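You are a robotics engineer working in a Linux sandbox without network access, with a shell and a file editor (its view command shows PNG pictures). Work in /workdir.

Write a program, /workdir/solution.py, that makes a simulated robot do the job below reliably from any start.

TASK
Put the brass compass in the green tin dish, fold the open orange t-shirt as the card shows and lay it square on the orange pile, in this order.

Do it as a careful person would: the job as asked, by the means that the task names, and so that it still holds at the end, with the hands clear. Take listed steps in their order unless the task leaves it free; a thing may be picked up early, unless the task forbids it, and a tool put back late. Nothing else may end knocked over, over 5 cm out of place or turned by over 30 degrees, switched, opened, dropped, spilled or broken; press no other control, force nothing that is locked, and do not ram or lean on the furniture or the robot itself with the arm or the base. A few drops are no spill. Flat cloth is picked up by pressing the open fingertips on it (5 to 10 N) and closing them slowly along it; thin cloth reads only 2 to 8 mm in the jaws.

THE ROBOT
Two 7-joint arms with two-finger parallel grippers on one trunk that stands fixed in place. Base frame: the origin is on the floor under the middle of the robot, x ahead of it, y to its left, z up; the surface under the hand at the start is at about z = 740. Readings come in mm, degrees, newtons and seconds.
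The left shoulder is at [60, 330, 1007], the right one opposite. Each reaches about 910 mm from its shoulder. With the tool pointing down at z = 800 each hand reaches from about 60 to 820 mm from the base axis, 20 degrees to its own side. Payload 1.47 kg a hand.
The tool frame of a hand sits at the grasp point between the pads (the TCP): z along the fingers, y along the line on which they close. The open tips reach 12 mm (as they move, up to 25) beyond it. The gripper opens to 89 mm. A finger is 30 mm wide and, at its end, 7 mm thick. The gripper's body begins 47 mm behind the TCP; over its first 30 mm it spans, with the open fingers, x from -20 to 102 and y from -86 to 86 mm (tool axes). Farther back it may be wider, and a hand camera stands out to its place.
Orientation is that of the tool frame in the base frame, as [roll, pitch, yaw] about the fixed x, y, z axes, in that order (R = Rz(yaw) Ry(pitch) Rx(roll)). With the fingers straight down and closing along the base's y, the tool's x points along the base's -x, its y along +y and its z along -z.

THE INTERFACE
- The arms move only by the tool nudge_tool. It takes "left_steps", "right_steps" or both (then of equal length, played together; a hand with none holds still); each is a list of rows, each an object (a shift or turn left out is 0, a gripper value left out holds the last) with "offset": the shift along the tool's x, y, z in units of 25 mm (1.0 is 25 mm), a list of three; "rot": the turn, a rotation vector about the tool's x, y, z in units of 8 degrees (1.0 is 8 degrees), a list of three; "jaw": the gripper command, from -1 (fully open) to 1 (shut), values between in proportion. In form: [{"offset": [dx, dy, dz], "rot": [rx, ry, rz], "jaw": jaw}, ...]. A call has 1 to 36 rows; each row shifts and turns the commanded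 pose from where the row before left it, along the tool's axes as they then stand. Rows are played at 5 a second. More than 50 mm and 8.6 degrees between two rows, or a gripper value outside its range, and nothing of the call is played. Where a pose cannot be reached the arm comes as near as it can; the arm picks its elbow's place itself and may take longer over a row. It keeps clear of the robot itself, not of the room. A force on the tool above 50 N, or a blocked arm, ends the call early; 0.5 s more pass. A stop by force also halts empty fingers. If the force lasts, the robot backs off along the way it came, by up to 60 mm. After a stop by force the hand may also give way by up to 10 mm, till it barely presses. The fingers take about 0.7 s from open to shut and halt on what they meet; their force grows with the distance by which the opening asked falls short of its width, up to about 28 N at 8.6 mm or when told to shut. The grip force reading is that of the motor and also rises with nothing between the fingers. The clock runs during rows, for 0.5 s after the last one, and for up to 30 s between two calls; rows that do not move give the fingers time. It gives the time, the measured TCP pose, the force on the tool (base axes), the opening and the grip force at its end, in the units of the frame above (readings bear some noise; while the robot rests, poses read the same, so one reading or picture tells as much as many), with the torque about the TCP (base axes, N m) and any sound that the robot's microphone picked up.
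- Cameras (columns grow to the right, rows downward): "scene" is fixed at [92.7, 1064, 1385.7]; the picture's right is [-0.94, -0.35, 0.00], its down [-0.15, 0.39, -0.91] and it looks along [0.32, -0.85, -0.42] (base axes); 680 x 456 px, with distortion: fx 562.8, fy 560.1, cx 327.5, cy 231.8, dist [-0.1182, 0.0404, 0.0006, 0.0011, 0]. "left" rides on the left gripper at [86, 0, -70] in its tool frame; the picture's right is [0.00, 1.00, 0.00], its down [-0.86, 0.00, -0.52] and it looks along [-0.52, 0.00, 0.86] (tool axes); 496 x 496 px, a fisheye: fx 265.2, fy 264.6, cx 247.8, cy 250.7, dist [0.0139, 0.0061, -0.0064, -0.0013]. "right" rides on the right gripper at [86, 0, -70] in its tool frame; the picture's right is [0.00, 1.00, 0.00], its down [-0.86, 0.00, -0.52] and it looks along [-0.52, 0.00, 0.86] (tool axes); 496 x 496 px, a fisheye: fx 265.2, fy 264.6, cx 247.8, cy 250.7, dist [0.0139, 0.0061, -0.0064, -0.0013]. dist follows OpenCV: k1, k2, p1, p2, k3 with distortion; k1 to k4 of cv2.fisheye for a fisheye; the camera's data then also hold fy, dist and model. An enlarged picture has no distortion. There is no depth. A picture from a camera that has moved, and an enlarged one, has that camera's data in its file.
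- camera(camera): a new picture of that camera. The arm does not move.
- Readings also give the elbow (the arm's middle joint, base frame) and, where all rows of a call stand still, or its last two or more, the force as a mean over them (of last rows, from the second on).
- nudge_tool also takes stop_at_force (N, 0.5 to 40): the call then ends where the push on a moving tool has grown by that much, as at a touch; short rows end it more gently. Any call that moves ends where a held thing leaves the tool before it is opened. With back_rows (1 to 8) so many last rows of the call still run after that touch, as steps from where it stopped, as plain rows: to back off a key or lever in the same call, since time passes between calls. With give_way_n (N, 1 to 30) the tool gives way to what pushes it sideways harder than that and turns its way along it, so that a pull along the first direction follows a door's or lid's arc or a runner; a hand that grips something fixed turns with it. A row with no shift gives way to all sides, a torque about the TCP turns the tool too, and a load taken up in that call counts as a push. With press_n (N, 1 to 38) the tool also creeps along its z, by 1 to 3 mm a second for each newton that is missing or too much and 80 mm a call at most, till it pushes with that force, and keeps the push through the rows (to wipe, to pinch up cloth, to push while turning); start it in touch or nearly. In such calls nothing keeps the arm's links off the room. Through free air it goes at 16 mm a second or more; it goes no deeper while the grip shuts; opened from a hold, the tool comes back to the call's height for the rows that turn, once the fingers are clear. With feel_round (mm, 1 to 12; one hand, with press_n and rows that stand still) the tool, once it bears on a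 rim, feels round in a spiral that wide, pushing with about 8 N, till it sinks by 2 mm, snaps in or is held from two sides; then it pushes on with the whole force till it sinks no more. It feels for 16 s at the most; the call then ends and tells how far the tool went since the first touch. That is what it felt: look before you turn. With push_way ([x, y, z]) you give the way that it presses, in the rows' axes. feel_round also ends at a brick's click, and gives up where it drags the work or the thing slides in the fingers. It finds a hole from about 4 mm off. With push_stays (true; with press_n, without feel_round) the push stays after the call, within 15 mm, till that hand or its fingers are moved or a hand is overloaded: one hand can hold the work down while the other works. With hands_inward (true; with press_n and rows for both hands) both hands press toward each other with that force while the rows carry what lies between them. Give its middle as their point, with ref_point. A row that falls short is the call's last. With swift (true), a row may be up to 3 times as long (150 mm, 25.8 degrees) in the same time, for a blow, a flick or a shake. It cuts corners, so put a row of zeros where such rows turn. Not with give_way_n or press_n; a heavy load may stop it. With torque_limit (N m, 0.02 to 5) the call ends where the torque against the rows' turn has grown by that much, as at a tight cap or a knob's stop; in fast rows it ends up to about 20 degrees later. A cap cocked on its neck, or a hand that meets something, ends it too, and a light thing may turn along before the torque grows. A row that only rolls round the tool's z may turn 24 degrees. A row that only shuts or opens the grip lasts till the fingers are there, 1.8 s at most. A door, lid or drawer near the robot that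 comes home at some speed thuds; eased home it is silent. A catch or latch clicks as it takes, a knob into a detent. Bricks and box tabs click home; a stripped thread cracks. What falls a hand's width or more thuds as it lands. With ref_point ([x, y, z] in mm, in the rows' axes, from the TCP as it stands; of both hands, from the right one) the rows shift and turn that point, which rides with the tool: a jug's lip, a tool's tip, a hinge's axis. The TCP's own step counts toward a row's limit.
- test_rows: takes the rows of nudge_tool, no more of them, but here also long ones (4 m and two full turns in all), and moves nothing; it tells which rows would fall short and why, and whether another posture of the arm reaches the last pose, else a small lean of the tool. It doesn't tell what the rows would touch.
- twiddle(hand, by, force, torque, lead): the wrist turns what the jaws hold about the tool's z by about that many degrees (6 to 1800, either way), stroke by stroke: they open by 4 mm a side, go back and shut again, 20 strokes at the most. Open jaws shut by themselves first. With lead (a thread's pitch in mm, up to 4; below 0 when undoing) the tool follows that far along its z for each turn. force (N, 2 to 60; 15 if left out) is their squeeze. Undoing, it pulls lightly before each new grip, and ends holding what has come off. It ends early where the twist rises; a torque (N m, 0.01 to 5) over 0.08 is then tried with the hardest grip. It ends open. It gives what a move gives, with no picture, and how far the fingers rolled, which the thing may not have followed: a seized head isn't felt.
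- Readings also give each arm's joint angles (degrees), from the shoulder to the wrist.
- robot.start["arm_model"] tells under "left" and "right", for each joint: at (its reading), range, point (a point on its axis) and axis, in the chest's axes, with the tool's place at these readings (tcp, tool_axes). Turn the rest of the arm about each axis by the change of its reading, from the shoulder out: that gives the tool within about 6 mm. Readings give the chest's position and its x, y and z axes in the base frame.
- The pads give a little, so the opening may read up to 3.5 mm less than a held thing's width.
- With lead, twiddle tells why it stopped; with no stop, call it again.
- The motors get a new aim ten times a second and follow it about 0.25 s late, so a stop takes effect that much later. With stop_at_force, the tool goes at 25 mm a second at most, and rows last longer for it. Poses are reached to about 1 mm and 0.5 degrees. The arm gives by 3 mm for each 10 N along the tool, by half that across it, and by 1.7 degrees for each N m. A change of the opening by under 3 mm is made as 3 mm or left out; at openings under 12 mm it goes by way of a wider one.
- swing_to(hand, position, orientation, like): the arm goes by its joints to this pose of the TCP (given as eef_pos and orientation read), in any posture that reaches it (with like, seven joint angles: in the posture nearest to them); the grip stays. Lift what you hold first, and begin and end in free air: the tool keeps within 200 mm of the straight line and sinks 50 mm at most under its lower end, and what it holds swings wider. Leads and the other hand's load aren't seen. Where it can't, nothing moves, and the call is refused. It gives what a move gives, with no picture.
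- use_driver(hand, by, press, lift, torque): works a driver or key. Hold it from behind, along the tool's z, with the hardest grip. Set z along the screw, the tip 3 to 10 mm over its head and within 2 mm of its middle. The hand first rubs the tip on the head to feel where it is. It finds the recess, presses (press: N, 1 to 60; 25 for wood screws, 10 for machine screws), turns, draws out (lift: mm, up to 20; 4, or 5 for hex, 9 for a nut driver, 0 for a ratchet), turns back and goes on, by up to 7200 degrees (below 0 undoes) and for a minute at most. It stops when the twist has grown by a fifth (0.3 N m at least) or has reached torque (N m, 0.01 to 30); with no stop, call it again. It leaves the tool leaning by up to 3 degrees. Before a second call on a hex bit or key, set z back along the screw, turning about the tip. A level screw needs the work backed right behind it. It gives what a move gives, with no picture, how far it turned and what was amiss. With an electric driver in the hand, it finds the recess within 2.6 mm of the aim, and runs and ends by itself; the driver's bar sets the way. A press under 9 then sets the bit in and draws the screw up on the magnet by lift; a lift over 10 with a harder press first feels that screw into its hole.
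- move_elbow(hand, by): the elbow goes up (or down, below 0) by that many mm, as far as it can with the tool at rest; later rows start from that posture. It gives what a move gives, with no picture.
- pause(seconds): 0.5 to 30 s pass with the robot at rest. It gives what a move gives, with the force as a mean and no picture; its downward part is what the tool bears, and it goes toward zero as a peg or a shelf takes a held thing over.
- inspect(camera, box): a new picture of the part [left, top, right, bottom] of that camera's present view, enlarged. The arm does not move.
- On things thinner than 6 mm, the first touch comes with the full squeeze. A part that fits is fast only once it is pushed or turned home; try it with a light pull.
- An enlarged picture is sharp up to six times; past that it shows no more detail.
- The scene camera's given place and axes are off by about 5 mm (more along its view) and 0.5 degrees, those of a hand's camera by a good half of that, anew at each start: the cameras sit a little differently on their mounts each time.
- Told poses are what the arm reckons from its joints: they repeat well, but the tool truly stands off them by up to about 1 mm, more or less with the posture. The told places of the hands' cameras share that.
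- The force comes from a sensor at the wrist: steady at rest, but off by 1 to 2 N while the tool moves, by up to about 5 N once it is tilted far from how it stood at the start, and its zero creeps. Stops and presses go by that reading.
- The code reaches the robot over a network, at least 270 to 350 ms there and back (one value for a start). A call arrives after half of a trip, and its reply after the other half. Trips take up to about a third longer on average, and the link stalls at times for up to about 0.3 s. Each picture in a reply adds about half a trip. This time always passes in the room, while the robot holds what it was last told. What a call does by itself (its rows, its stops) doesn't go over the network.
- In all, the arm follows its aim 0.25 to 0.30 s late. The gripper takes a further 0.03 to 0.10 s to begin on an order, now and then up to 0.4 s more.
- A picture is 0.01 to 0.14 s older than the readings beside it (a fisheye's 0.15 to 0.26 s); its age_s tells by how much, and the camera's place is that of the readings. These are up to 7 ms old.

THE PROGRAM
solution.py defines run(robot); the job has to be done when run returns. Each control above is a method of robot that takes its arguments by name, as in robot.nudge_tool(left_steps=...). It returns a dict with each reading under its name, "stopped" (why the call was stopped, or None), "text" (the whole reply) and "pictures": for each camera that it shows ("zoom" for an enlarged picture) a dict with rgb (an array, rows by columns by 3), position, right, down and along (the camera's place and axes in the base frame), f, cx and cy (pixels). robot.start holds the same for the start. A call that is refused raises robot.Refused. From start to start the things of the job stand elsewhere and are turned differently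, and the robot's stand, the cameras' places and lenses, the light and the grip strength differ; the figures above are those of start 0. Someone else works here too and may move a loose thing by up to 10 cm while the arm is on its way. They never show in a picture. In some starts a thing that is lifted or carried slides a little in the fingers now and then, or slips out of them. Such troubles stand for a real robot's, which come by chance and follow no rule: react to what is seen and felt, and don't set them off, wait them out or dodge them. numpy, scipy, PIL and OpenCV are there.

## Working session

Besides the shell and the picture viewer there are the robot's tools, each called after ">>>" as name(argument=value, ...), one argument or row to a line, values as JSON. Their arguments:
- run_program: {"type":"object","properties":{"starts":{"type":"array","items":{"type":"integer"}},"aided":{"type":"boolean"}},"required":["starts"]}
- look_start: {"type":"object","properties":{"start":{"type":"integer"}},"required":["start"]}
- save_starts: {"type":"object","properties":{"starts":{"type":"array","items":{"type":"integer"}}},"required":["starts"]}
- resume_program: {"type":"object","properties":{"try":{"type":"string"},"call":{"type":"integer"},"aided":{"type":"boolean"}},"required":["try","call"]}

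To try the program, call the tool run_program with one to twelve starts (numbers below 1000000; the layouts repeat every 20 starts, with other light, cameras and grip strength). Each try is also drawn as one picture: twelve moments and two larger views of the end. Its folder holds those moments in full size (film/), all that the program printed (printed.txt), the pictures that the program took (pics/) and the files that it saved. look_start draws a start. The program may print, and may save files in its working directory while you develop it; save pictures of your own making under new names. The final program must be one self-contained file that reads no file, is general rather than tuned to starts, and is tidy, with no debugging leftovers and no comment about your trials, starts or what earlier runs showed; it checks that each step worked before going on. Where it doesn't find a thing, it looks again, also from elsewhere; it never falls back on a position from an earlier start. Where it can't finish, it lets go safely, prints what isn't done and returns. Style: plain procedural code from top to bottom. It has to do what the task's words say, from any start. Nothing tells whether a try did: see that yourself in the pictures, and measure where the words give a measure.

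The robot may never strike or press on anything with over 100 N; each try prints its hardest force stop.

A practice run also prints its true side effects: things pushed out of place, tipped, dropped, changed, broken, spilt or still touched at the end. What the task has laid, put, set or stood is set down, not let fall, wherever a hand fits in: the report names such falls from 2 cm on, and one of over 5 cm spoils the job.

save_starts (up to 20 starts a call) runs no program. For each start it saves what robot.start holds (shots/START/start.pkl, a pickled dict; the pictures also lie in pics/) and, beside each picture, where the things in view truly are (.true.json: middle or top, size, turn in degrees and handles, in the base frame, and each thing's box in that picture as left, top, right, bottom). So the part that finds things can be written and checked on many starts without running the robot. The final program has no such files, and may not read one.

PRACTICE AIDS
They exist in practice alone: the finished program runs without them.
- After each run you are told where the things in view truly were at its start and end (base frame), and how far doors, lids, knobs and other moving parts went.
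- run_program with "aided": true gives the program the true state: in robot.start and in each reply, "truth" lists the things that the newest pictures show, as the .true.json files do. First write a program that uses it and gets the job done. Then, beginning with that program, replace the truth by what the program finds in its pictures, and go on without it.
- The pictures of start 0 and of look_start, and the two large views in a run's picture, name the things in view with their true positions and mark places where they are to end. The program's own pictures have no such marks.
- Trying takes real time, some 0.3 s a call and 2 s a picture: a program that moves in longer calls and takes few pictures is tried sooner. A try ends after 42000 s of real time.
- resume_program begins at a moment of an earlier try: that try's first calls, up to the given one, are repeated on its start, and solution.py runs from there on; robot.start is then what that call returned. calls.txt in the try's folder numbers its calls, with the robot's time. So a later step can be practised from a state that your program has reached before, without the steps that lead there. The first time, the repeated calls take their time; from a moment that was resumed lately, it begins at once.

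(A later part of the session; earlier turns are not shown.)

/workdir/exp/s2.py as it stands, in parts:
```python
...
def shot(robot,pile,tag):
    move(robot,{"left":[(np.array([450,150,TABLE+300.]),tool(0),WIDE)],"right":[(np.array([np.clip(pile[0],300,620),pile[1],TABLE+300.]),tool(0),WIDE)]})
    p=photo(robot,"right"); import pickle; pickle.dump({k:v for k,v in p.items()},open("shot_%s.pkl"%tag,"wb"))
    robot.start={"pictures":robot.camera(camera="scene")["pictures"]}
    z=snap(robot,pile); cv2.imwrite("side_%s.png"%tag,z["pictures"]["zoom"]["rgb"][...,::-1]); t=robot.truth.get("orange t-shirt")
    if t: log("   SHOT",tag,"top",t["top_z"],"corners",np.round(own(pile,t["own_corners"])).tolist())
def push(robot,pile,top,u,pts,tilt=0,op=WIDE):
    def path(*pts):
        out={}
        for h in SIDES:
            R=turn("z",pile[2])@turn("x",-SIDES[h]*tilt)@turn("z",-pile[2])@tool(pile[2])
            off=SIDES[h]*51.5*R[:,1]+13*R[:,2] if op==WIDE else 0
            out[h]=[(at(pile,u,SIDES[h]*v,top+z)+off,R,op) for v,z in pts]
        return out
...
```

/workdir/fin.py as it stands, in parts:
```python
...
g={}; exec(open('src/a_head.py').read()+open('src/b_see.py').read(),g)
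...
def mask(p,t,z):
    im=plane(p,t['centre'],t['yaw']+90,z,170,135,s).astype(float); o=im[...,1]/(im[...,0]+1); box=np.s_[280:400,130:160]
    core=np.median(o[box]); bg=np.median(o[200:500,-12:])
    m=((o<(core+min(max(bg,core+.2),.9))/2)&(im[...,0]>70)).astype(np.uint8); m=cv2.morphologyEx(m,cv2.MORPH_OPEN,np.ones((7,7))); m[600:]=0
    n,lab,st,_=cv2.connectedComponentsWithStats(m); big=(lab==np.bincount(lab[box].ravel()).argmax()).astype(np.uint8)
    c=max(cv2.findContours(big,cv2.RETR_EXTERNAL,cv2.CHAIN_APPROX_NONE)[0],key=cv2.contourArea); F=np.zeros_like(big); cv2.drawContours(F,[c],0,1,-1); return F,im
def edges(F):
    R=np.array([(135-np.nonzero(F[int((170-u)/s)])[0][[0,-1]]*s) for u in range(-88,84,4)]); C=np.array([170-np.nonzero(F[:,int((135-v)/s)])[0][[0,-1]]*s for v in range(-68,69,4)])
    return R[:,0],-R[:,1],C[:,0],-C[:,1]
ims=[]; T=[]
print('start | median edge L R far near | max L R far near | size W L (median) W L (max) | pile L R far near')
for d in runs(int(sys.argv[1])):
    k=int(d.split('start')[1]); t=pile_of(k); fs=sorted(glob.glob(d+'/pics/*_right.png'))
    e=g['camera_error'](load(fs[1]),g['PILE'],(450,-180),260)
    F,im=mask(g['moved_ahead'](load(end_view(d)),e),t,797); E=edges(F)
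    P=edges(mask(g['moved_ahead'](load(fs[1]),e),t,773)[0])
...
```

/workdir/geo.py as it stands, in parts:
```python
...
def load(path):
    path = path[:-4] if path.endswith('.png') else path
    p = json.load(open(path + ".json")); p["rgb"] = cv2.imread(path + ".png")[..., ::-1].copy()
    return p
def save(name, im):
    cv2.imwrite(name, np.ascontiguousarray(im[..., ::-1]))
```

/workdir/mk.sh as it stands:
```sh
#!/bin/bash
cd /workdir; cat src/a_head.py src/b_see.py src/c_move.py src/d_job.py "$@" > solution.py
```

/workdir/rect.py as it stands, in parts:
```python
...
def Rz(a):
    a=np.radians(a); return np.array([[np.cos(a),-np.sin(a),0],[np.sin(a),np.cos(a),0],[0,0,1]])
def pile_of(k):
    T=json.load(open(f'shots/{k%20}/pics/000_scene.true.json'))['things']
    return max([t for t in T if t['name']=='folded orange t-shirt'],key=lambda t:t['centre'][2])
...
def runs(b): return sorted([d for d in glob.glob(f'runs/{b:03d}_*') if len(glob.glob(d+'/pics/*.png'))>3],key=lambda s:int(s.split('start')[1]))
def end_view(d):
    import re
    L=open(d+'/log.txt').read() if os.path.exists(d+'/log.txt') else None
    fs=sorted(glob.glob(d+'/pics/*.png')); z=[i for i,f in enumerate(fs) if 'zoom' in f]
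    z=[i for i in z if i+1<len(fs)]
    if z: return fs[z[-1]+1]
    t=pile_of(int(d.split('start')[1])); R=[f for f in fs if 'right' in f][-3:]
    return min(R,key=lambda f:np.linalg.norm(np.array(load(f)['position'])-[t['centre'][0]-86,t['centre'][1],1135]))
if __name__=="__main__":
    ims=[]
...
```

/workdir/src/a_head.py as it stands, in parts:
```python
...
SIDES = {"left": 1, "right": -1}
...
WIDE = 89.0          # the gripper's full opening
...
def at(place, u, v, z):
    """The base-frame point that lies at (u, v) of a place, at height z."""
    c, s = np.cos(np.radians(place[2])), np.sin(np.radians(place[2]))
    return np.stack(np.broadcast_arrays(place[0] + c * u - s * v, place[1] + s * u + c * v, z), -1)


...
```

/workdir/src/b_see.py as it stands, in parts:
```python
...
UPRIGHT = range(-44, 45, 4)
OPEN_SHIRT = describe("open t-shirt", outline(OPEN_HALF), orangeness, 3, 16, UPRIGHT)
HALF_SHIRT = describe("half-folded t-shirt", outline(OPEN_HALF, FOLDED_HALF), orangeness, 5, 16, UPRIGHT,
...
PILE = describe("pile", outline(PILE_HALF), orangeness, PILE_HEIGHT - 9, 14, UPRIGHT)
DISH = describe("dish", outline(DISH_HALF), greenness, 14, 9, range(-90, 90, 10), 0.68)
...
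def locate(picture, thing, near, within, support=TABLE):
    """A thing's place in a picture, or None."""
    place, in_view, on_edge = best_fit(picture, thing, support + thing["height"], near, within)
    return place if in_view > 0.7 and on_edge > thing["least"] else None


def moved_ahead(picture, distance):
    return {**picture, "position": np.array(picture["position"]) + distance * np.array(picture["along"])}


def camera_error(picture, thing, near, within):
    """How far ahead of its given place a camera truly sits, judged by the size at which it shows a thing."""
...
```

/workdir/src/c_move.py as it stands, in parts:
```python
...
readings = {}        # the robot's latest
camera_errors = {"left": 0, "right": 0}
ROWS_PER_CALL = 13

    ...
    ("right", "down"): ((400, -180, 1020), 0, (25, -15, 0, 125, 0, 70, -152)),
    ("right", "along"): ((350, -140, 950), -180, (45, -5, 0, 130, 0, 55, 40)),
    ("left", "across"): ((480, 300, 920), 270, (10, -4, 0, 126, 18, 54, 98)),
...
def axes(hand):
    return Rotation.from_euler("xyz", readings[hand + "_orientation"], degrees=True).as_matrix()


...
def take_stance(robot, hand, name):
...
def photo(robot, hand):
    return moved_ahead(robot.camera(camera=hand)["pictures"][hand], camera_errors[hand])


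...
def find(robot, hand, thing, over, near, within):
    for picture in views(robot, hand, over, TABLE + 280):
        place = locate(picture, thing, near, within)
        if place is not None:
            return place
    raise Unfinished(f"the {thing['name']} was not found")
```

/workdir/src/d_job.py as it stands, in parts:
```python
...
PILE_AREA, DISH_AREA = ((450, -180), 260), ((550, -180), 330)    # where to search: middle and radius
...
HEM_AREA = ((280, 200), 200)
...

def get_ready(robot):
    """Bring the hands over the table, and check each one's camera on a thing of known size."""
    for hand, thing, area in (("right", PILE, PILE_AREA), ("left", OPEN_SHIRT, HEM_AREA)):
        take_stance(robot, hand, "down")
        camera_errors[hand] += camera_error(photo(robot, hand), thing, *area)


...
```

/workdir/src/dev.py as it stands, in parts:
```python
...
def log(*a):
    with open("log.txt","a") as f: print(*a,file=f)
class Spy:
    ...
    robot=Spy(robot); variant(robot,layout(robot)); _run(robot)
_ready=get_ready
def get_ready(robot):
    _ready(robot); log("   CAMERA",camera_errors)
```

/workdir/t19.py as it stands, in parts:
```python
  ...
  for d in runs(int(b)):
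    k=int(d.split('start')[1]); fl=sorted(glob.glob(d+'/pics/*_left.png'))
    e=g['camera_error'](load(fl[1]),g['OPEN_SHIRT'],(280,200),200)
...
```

>>> resume_program(
  try="028_start179",
  call=70,
  aided=true,
)

```text
start 179: the program ran to its end; ended at 192 s after 18 calls; force stops 0; side effects: none; picture: runs/034_start179/film.png
truly, at the start (base frame, mm): brass compass middle [378.0, -155.0, 791.0], turned -56.0 degrees; compass dish top [594.0, -264.0, 744.0], turned -96.0 degrees; orange t-shirt middle [471.0, 216.0, 742.0], its own corners (two of the hem, then the upper outer ends) [[221.0, 353.0, 742.0], [262.0, 22.0, 742.0], [616.0, -21.0, 743.0], [554.0, 480.0, 743.0]], the middle of its top edge [672.0, 241.0, 742.0], 100% lying open; folded orange t-shirt middle [383.0, -159.0, 771.0], turned -80.0 degrees; folded orange t-shirt middle [394.0, -147.0, 750.0], turned -82.0 degrees; green tin dish middle [594.0, -264.0, 750.0], turned -96.0 degrees; folding card middle [787.0, -142.0, 873.0], turned -88.0 degrees
truly, at the end (base frame, mm): brass compass middle [596.0, -265.0, 753.0], turned -62.0 degrees; compass dish top [594.0, -264.0, 744.0], turned -96.0 degrees; orange t-shirt middle [372.0, -157.0, 793.0], its own corners (two of the hem, then the upper outer ends) [[478.0, -98.0, 788.0], [470.0, -168.0, 800.0], [410.0, -112.0, 795.0], [437.0, -182.0, 798.0]], the middle of its top edge [478.0, -150.0, 790.0], 26% lying open; folded orange t-shirt middle [379.0, -173.0, 771.0], turned -87.0 degrees; folded orange t-shirt middle [394.0, -148.0, 750.0], turned -83.0 degrees; green tin dish middle [594.0, -264.0, 750.0], turned -96.0 degrees
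```

```bash
cd /workdir; python t25.py 028_start173:0 033 028_start179:0 034; grep -h push runs/034*/log.txt | cut -c1-200
```

```text
028_start173 0 med   97   92 max  106  106 | W  188 Wmax  212 Wfold  178| far  102 near  114 | top 815.0
033_start173 0 med   90   92 max   92  102 | W  182 Wmax  194 Wfold  178| far  102 near  116 | top 817.0
033_start173 1 med   88   93 max   92  103 | W  182 Wmax  196 Wfold  178| far  102 near  118 | top 820.0
028_start179 0 med  105   82 max  120   84 | W  186 Wmax  204 Wfold  176| far  104 near  114 | top 811.0
034_start179 0 med   94   89 max   99   94 | W  184 Wmax  194 Wfold  176| far  102 near  117 | top 811.0
034_start179 1 med   92   92 max   94  101 | W  184 Wmax  196 Wfold  176| far  102 near  116 | top 812.0
3 run/push/move t=164.7 real=35 | l [419  45 778] [-162    0 -170] F[0 0 0] gap 88.8 g 0 | r [ 488 -333  779] [ 162    0 -169] F[0 0 0] gap 88.3 g 0
4 run/push/move t=168.2 real=87 | l [426   7 780] [-162    0 -170] F[0 0 0] gap 88.8 g 0 | r [ 482 -294  780] [ 162    0 -170] F[0 1 1] gap 88.3 g 0
5 run/push/move t=169.5 real=97 | l [424  22 780] [-162    0 -169] F[0 0 0] gap 88.8 g 0 | r [ 484 -309  780] [ 162    0 -170] F[0 0 0] gap 88.3 g 0
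11 run/push/move t=180.5 real=130 | l [418  45 779] [-162    0 -170] F[0 0 0] gap 88.8 g 0 | r [ 487 -333  779] [ 162    0 -170] F[0 1 0] gap 88.3 g 0
12 run/push/move t=184.1 real=179 | l [430  -8 779] [-162    0 -170] F[0 0 0] gap 88.8 g 0 | r [ 479 -280  780] [ 162    0 -170] F[0 1 0] gap 88.3 g 0
13 run/push/move t=185.8 real=209 | l [424  22 779] [-162    0 -170] F[0 0 0] gap 88.8 g 0 | r [ 485 -308  780] [ 162    0 -169] F[0 0 0] gap 88.3 g 0
```

View /workdir/view/a.jpg

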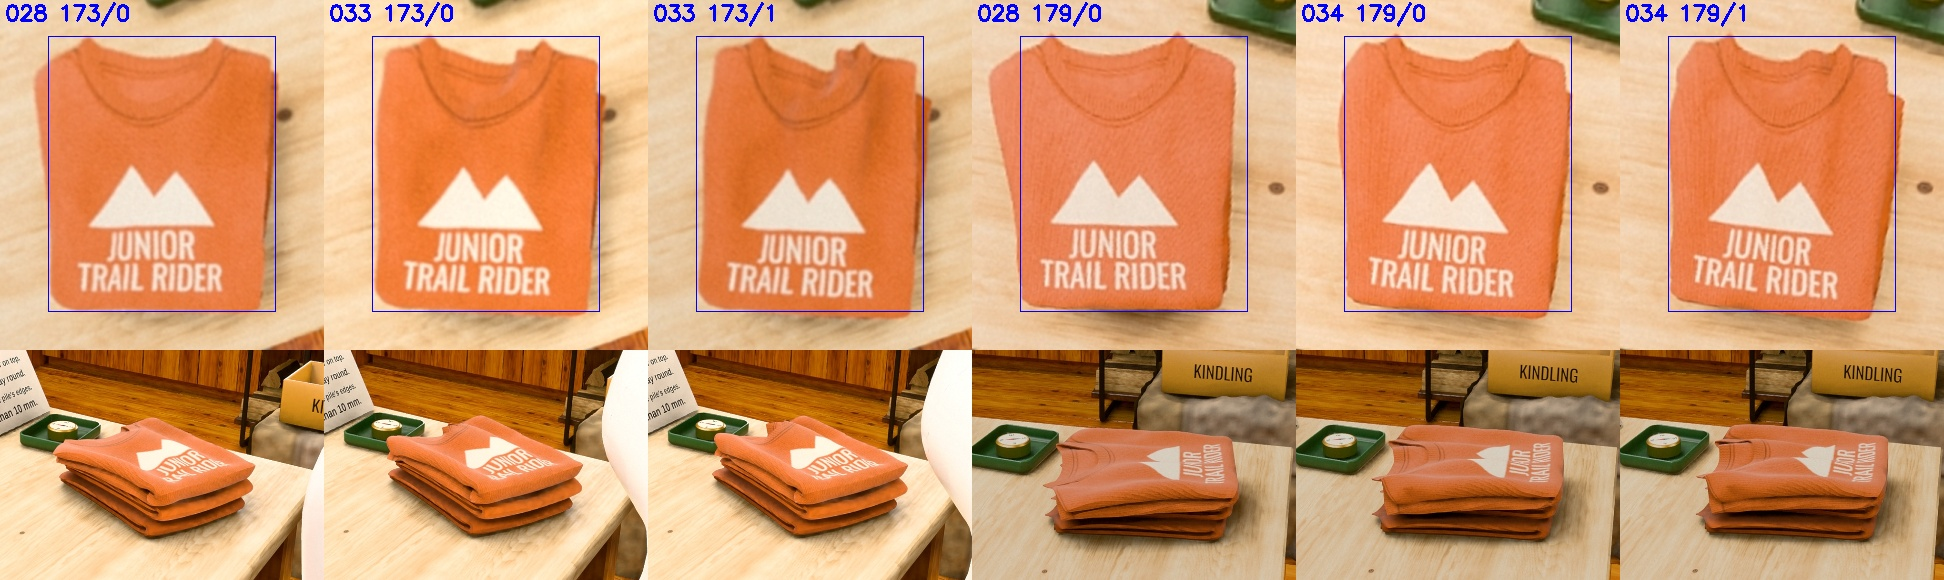

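```bash
cd /workdir; cat > exp/seq.py <<'E'
NAME="D"
SEQS=[[(80,[(122,9),(81,9),(81,9),(115,9)],12,WIDE)],[(48,[(115,9),(81,9),(81,9),(115,9)],12,WIDE)]]
E
./mk.sh src/dev.py exp/s2.py exp/seq.py
```

```text
(no output)
```

>>> resume_program(
  try="028_start173",
  call=70,
  aided=true,
)

```text
start 173: the program ran to its end; ended at 196 s after 18 calls; force stops 0; side effects: none; picture: runs/035_start173/film.png
truly, at the start (base frame, mm): brass compass middle [422.0, -116.0, 791.0], turned -86.0 degrees; compass dish top [644.0, -216.0, 744.0], turned -84.0 degrees; orange t-shirt middle [521.0, 266.0, 742.0], its own corners (two of the hem, then the upper outer ends) [[271.0, 403.0, 742.0], [311.0, 72.0, 742.0], [666.0, 29.0, 743.0], [604.0, 531.0, 743.0]], the middle of its top edge [722.0, 291.0, 742.0], 100% lying open; green tin dish middle [644.0, -216.0, 750.0], turned -84.0 degrees; folded orange t-shirt middle [425.0, -122.0, 771.0], turned -110.0 degrees; folded orange t-shirt middle [434.0, -119.0, 750.0], turned -113.0 degrees; folding card middle [826.0, -103.0, 873.0], turned -89.0 degrees
truly, at the end (base frame, mm): brass compass middle [643.0, -219.0, 753.0], turned -81.0 degrees; compass dish top [644.0, -216.0, 744.0], turned -84.0 degrees; orange t-shirt middle [421.0, -116.0, 794.0], its own corners (two of the hem, then the upper outer ends) [[534.0, -121.0, 789.0], [500.0, -190.0, 792.0], [463.0, -157.0, 788.0], [466.0, -126.0, 787.0]], the middle of its top edge [525.0, -148.0, 787.0], 28% lying open; folded orange t-shirt middle [424.0, -122.0, 771.0], turned -110.0 degrees; folded orange t-shirt middle [434.0, -119.0, 750.0], turned -113.0 degrees; green tin dish middle [644.0, -216.0, 750.0], turned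 -84.0 degrees
```

>>> resume_program(
  try="028_start179",
  call=70,
  aided=true,
)

```text
start 179: the program ran to its end; ended at 192 s after 18 calls; force stops 0; side effects: none; picture: runs/036_start179/film.png
truly, at the start (base frame, mm): brass compass middle [378.0, -155.0, 791.0], turned -56.0 degrees; compass dish top [594.0, -264.0, 744.0], turned -96.0 degrees; orange t-shirt middle [471.0, 216.0, 742.0], its own corners (two of the hem, then the upper outer ends) [[221.0, 353.0, 742.0], [262.0, 22.0, 742.0], [616.0, -21.0, 743.0], [554.0, 480.0, 743.0]], the middle of its top edge [672.0, 241.0, 742.0], 100% lying open; folded orange t-shirt middle [383.0, -159.0, 771.0], turned -80.0 degrees; folded orange t-shirt middle [394.0, -147.0, 750.0], turned -82.0 degrees; green tin dish middle [594.0, -264.0, 750.0], turned -96.0 degrees; folding card middle [787.0, -142.0, 873.0], turned -88.0 degrees
truly, at the end (base frame, mm): brass compass middle [596.0, -265.0, 753.0], turned -62.0 degrees; compass dish top [594.0, -264.0, 744.0], turned -96.0 degrees; orange t-shirt middle [374.0, -148.0, 793.0], its own corners (two of the hem, then the upper outer ends) [[475.0, -81.0, 791.0], [479.0, -160.0, 795.0], [407.0, -99.0, 795.0], [443.0, -169.0, 795.0]], the middle of its top edge [479.0, -129.0, 787.0], 27% lying open; folded orange t-shirt middle [383.0, -159.0, 771.0], turned -80.0 degrees; folded orange t-shirt middle [394.0, -147.0, 750.0], turned -82.0 degrees; green tin dish middle [594.0, -264.0, 750.0], turned -96.0 degrees
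```

```bash
cd /workdir; python t25.py 028_start173:0 035 028_start179:0 036
```

```text
028_start173 0 med   97   92 max  106  106 | W  188 Wmax  212 Wfold  178| far  102 near  114 | top 815.0
035_start173 0 med   95   92 max   96  104 | W  186 Wmax  200 Wfold  178| far  102 near  114 | top 815.0
035_start173 1 med   94   92 max   97  106 | W  186 Wmax  204 Wfold  178| far  102 near  114 | top 817.0
028_start179 0 med  105   82 max  120   84 | W  186 Wmax  204 Wfold  176| far  104 near  114 | top 811.0
036_start179 0 med  102   81 max  108   83 | W  184 Wmax  192 Wfold  175| far  104 near  113 | top 817.0
036_start179 1 med  102   81 max  109   82 | W  182 Wmax  192 Wfold  175| far  105 near  112 | top 820.0
```

View /workdir/view/a.jpg

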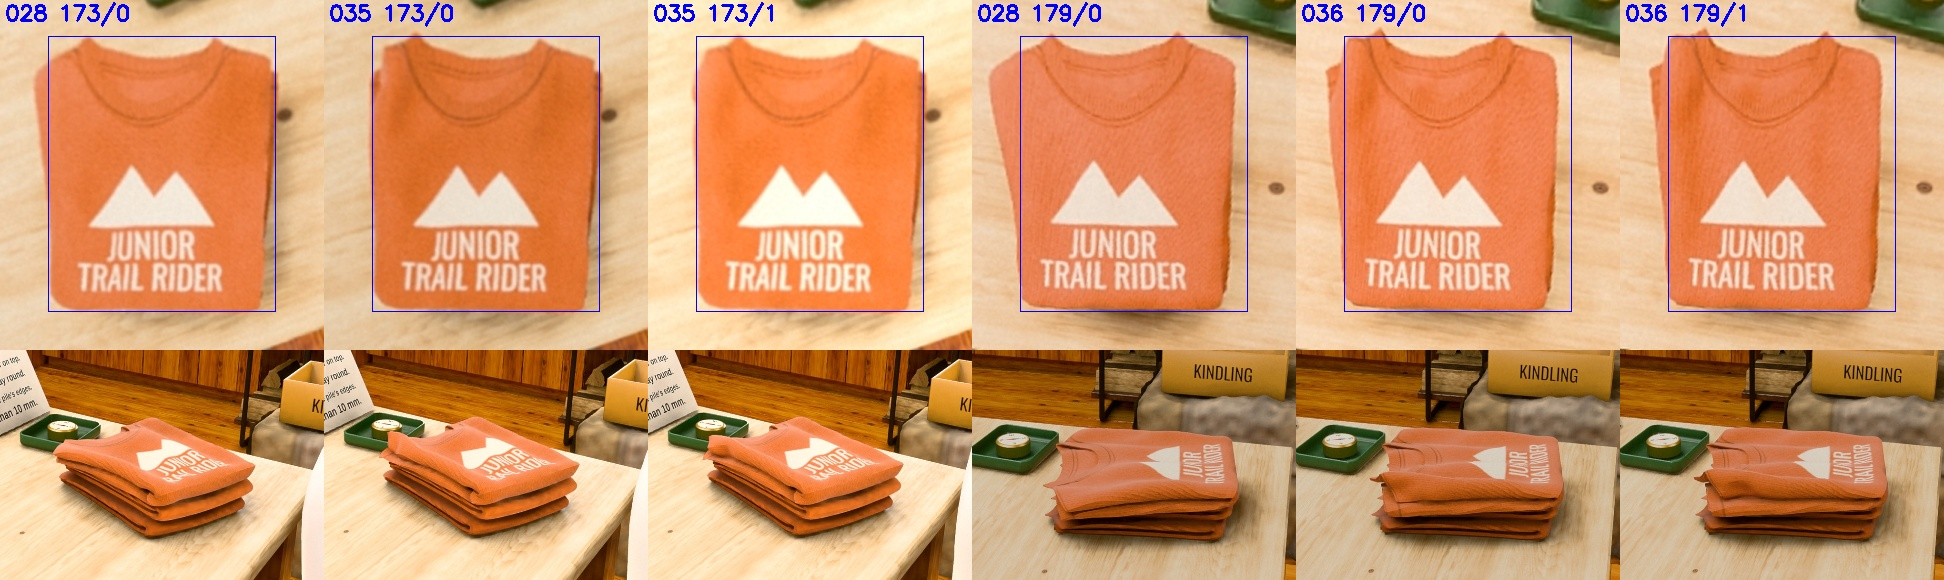

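```bash
cd /workdir; cat > t27.py <<'E'
import sys,warnings,pickle,re; warnings.simplefilter('ignore')
from rect import *
from multiprocessing import Pool
exec(open('fin.py').read().split("ims=[]; T=[]")[0])
def one(d):
    k=int(d.split('start')[1]); t=pile_of(k); fr=sorted(glob.glob(d+'/pics/*_right.png')); fl=sorted(glob.glob(d+'/pics/*_left.png'))
    er=g['camera_error'](load(fr[1]),g['PILE'],(450,-180),260); el=g['camera_error'](load(fl[1]),g['OPEN_SHIRT'],(280,200),200)
    A=g['moved_ahead']
    f=lambda p: np.r_[(p[:2]-t['centre'][:2])@Rz(t['yaw']+90)[:2,:2]]
    dn=f(g['locate'](A(load(fr[1]),er),g['PILE'],(450,-180),260))
    ac=[x for x in fr if abs(load(x)['right'][0])>.8 and load(x)['position'][2]>1100][0]
    ac=f(g['locate'](A(load(ac),er),g['PILE'],t['centre'],100))
    S=[x for x in json.load(open(f'shots/{k%20}/pics/000_scene.true.json'))['things'] if x['name']=='orange t-shirt'][0]
    c=np.array(S['own_corners']); hem=(c[0]+c[1])[:2]/2; ax=np.array(S['neck'][:2])-hem; yaw=np.degrees(np.arctan2(ax[1],ax[0]))
    p=g['locate'](A(load(fl[1]),el),g['OPEN_SHIRT'],(280,200),200)
    le=g['own'](np.r_[hem,yaw],g['at'](p,220,0,0))-[220,0]
    if os.path.exists(d+'/shot_0.pkl'): P=pickle.load(open(d+'/shot_0.pkl','rb')); P={**P,**{a:np.array(P[a]) for a in('position','right','down','along')}}
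    else: P=A(load(end_view(d)),er)
    E=edges(mask(P,t,797)[0])
    col=(E[0][-6:].mean()-E[1][-6:].mean())/2-dn[1]; fol=(E[0][2:8].mean()-E[1][2:8].mean())/2-dn[1]
    return [k,*le,*dn,*ac,col,fol,E[0].max()+E[1].max(),np.median(E[2])-dn[0],np.median(E[3])+dn[0]]
if __name__=="__main__":
    D=[d for b in sys.argv[1:] for d in runs(int(b)) if '1038' not in d]
    R=np.array(Pool(8).map(one,D)); np.save('view/t27.npy',R)
    print('k Lu Lv dn_u dn_v ac_u ac_v collar fold Wmax far near'); np.set_printoptions(suppress=True,linewidth=150,precision=1); print(R); print(R.mean(0),R.std(0))
    for j,n in ((7,'collar'),(8,'fold'),(10,'far'),(11,'near')):
        X=np.c_[np.ones(len(R)),R[:,1:7]]; w=np.linalg.lstsq(X,R[:,j],rcond=None)[0]; print(n,w.round(2).tolist(),'sd',R[:,j].std().round(1),'->',(R[:,j]-X@w).std().round(1))
E
python t27.py 22 27 28
```

```text
k Lu Lv dn_u dn_v ac_u ac_v collar fold Wmax far near
[[1036.     2.1   -2.    -2.6    2.1    0.6    0.4    5.8    2.3  185.5  104.6  112.9]
 [1037.     5.    -0.6   -1.3    0.1    2.    -2.    -3.1    0.9  193.5  102.3  112.2]
 [1039.     0.9    2.     0.1    1.     0.2   -0.1    0.2   -0.4  187.5  102.4  125.1]
 [1040.    -2.6    0.9    0.3   -3.     5.    -2.7   -7.     0.8  192.   107.2  111.3]
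 [1041.    -3.3   -0.1    1.3   -1.8    4.3    0.7    4.9    0.1  189.   103.2  122.3]
 [1042.     4.9   -2.8    4.2    4.9    0.4    5.2    6.8    1.4  185.    94.3  114.2]
 [1043.     5.     0.5    2.5    1.6    2.4    3.5   -2.6   -0.1  200.5  102.   109.5]
 [1044.    -0.8   -2.9    2.4   -1.7    5.8    2.1    1.2    1.3  186.5  107.6  112.9]
 [1045.     1.7    2.3    2.2    1.8    1.2    2.9    2.5    0.8  194.    99.3  115.2]
 [1046.     2.7   -3.2    0.1    0.7    2.1   -1.9    1.6    1.6  194.   108.4  110.6]
 [1047.     0.2    1.6   -3.1    1.2    0.2   -1.6   -2.    -2.4  190.5  102.1  115.4]
 [1048.     0.8    1.3    1.5   -2.     3.9    1.3    8.4    0.6  197.   101.   114. ]
 [1049.     0.2   -1.6   -1.6   -1.5    2.4   -2.3   -1.4    0.   185.5  106.1  112.4]
 [1050.    -1.     1.1   -0.4    5.8   -4.9   -0.7   -5.3   -2.3  194.    93.9  123.6]
 [1051.    -3.2    2.1   -2.7    2.3   -0.    -3.4   -0.5   -4.   193.    97.2  118.8]
 [1052.     2.4    1.6    3.4   -5.2    8.2   -0.4   -3.9   -1.9  200.5  104.1  110.9]
 [1053.    -3.2    2.    -2.3   -0.3    2.9   -2.7   -4.5   -2.4  197.   102.3  113.7]
 [1054.    -0.    -0.4    2.4   -1.     5.9    0.9    5.2   -0.7  197.5  101.1  114.4]
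 [1055.     1.4   -0.6    1.4   -5.8    5.7   -0.6   -5.3    0.1  200.5  107.1  113.9]
 [1056.     3.5   -2.4    6.3    1.2    0.5    6.6   10.5    5.8  201.   103.2  111.8]
 [1057.     0.7   -0.1    0.6    3.1    0.2   -0.1   -4.1    0.9  195.   102.9  113.1]
 [1058.    -4.4   -3.2    1.3   -1.2    1.8    2.    -3.9    4.3  190.5  105.7  112.3]
 [1059.     0.1    3.1   -3.1    2.1    0.    -2.8   -5.4   -2.1  190.5  104.1  114.9]
 [ 172.    -5.5   -2.5   -5.2   -0.7    2.1   -6.3   -8.    -5.8  201.5  106.2  113.8]
 [ 173.    -0.8   -2.9   -1.6   -1.     2.2   -2.     5.5    4.4  211.5  103.6  111.9]
 [ 174.    -3.9   -0.1   -0.6    2.7   -1.3    0.1   -3.5    1.   197.5   94.6  116.9]
 [ 175.    -3.8    0.6    1.5    2.8   -0.3    1.3   -0.7    1.7  197.5   97.5  118.5]
 [ 176.     2.6   -5.2   -2.6   -0.8    2.9   -2.4    6.6    2.5  205.5  102.6  110.4]
 [ 177.    -1.6   -1.3   -3.2    6.    -3.6   -3.1   -0.9    1.   183.5   98.7  117.8]
 [ 178.    -5.8    2.2   -6.4    2.1    0.7   -6.2   -7.3   -3.9  181.   102.9  116.1]
 [ 179.     8.2   -3.7    3.3    2.4   -2.     2.4   15.5    6.6  204.   101.2  117.3]
 [ 180.    -2.    -5.4   -3.3   -0.2    0.9   -4.1   -0.6    2.8  190.5   99.8  114.7]
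 [ 181.     2.9    0.2    1.2    2.4   -1.4    0.2    0.1    1.6  193.    98.3  124.2]
 [ 182.    -0.7   -2.9    3.6    4.2    1.9    5.2   -0.2    0.1  183.   100.4  111.6]
 [ 183.     4.5   -6.9    2.7   -1.6    4.     5.     8.4    4.4  187.   106.8  107.7]]
[749.5   0.2  -0.8   0.1   0.6   1.6  -0.2   0.4   0.6 193.6 102.1 114.7] [413.2   3.3   2.4   2.8   2.7   2.7   3.1   5.5   2.7   6.9   3.7   4.1]
collar [0.51, 0.57, -0.65, -0.31, -0.26, -0.29, 0.89] sd 5.5 -> 3.7
fold [1.77, 0.09, -0.53, 0.19, -0.63, -0.73, 0.29] sd 2.7 -> 1.4
far [101.86, 0.14, -0.26, -0.57, -0.72, 0.35, 0.22] sd 3.7 -> 2.5
near [117.72, -0.28, 0.57, 0.82, -0.48, -1.38, -0.48] sd 4.1 -> 2.7
```

```bash
cd /workdir; cat exp/v7.py | head -30; python - <<'E'
import re
def sub(f,a,b):
    s=open(f).read(); assert s.count(a)==1,(f,a,s.count(a)); open(f,'w').write(s.replace(a,b))
sub('src/b_see.py','''def moved_ahead(picture, distance):
    return {**picture, "position": np.array(picture["position"]) + distance * np.array(picture["along"])}
''','''def moved(picture, shift):
    return {**picture, "position": np.array(picture["position"]) + shift}


def moved_ahead(picture, distance):
    return moved(picture, distance * np.array(picture["along"]))
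''')
sub('src/c_move.py','''camera_errors = {"left": 0, "right": 0}
''','''camera_errors = {hand: np.zeros(3) for hand in SIDES}    # in the tool's axes
''')
sub('src/c_move.py','''    ("right", "along"):''','''    ("left", "about"): ((560, 210, 1055), 180, (-7, 5, 20, 95, 5, 80, 18)),
    ("right", "about"): ((410, -190, 1020), 180, (25, -15, 0, 125, 0, 70, 28)),
    ("right", "along"):''')
sub('src/c_move.py','''    return moved_ahead(robot.camera(camera=hand)["pictures"][hand], camera_errors[hand])
''','''    return moved(robot.camera(camera=hand)["pictures"][hand], axes(hand) @ camera_errors[hand])
''')
sub('src/d_job.py','''def get_ready(robot):
    """Bring the hands over the table, and check each one's camera on a thing of known size."""
    for hand, thing, area in (("right", PILE, PILE_AREA), ("left", OPEN_SHIRT, HEM_AREA)):
        take_stance(robot, hand, "down")
        camera_errors[hand] += camera_error(photo(robot, hand), thing, *area)
''','''def check_camera(robot, hand, thing, area):
    """Find how a hand's camera sits off its given place, from two opposite views of a thing:
    along its view by the thing's size, and sideways by half of what the views disagree."""
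    pictures = []
    for stance in ("about", "down"):
        take_stance(robot, hand, stance)
        pictures.append(photo(robot, hand))
    ahead = np.mean([camera_error(picture, thing, *area) for picture in pictures])
    error = ahead * np.array(pictures[1]["along"])
    places = [locate(moved_ahead(picture, ahead), thing, *area) for picture in pictures]
    if all(place is not None for place in places):
        about, down = (at(place, *thing["outline"].mean(0), 0) for place in places)
        if np.linalg.norm(about - down) < 25:
            error += (about - down) / 2
    camera_errors[hand] = axes(hand).T @ error
''')
sub('src/d_job.py','''        get_ready(robot)
''','''        check_camera(robot, "right", PILE, PILE_AREA)
        check_camera(robot, "left", OPEN_SHIRT, HEM_AREA)
''')
sub('src/dev.py','''_ready=get_ready
def get_ready(robot):
    _ready(robot); log("   CAMERA",camera_errors)''','''_cam=check_camera
def check_camera(robot,hand,*a):
    _cam(robot,hand,*a); log("   CAMERA",hand,*np.round(camera_errors[hand],1))''')
E
cat > exp/k1.py <<'E'


def run(robot):
    robot=Spy(robot); readings.update(robot.start)
    check_camera(robot,"right",PILE,PILE_AREA); check_camera(robot,"left",OPEN_SHIRT,HEM_AREA)
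    log("   AFTER"); locate(photo(robot,"left"),OPEN_SHIRT,*HEM_AREA); p=photo(robot,"right"); pile=locate(p,PILE,*PILE_AREA); dish=locate(p,DISH,*DISH_AREA)
    take_stance(robot,"right","across"); find(robot,"right",PILE,at(pile,-60,86,0),pile,125)
E
./mk.sh src/dev.py exp/k1.py
```

```text
def tlog(robot,tag,F):
    t=robot.truth.get("orange t-shirt")
    if t: P=np.array(t["own_corners"]+[t["neck"]]+[tip("left"),tip("right")]); log("  ",tag,np.round(np.c_[own(F,P),P[:,2]]).astype(int).tolist())
def setV(V):
    global FOLD_V
    FOLD_V=V; H=[(-1, 0), (-1, V + 3), (422, V + 2), (426, 68), (437, 54), (424, 30), (421, 0)]
    HALF_SHIRT["outline"]=outline(OPEN_HALF,H); STRIP["outline"]=outline(H)
OPT={}
def fold_onto_pile(robot, strip, overview, pile, pile_top):
    global ROWS_PER_CALL
    take_stance(robot, "left", "across")
    grips = {hand: (u, v, spin, 0) for hand, (u, v, spin) in CROSS_GRIPS.items()}
    tlog(robot,"BEFORE",strip)
    strip = pinch_line(robot, STRIP, strip, overview, grips, CROSS_BITE)
    if strip is None:
        return None
    taut = {hand: own(strip, tip(hand))[1] + 2 * SIDES[hand] for hand in grips}
    def carry(points, step, opening=0):
        paths = {hand: [] for hand in grips}
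        for place, u, z in points:
            tips = [(hand, at(place, u, v-(3 if place is pile else 0), pile_top + z)) for hand, v in taut.items()]
            lean = lean_to_reach(tips, place[2])
            for hand, point in tips:
                paths[hand].append((point, tool(place[2], CROSS_GRIPS[hand][2], lean), opening))
        if not move(robot, paths, step=step):
            raise Unfinished("the hands were held up with the t-shirt")
    hang = FOLD_U - CROSS_BITE / 2 + 7
    start, end, low = 169, -86, 18
    if OPT["fast"]:
        ROWS_PER_CALL=22
```

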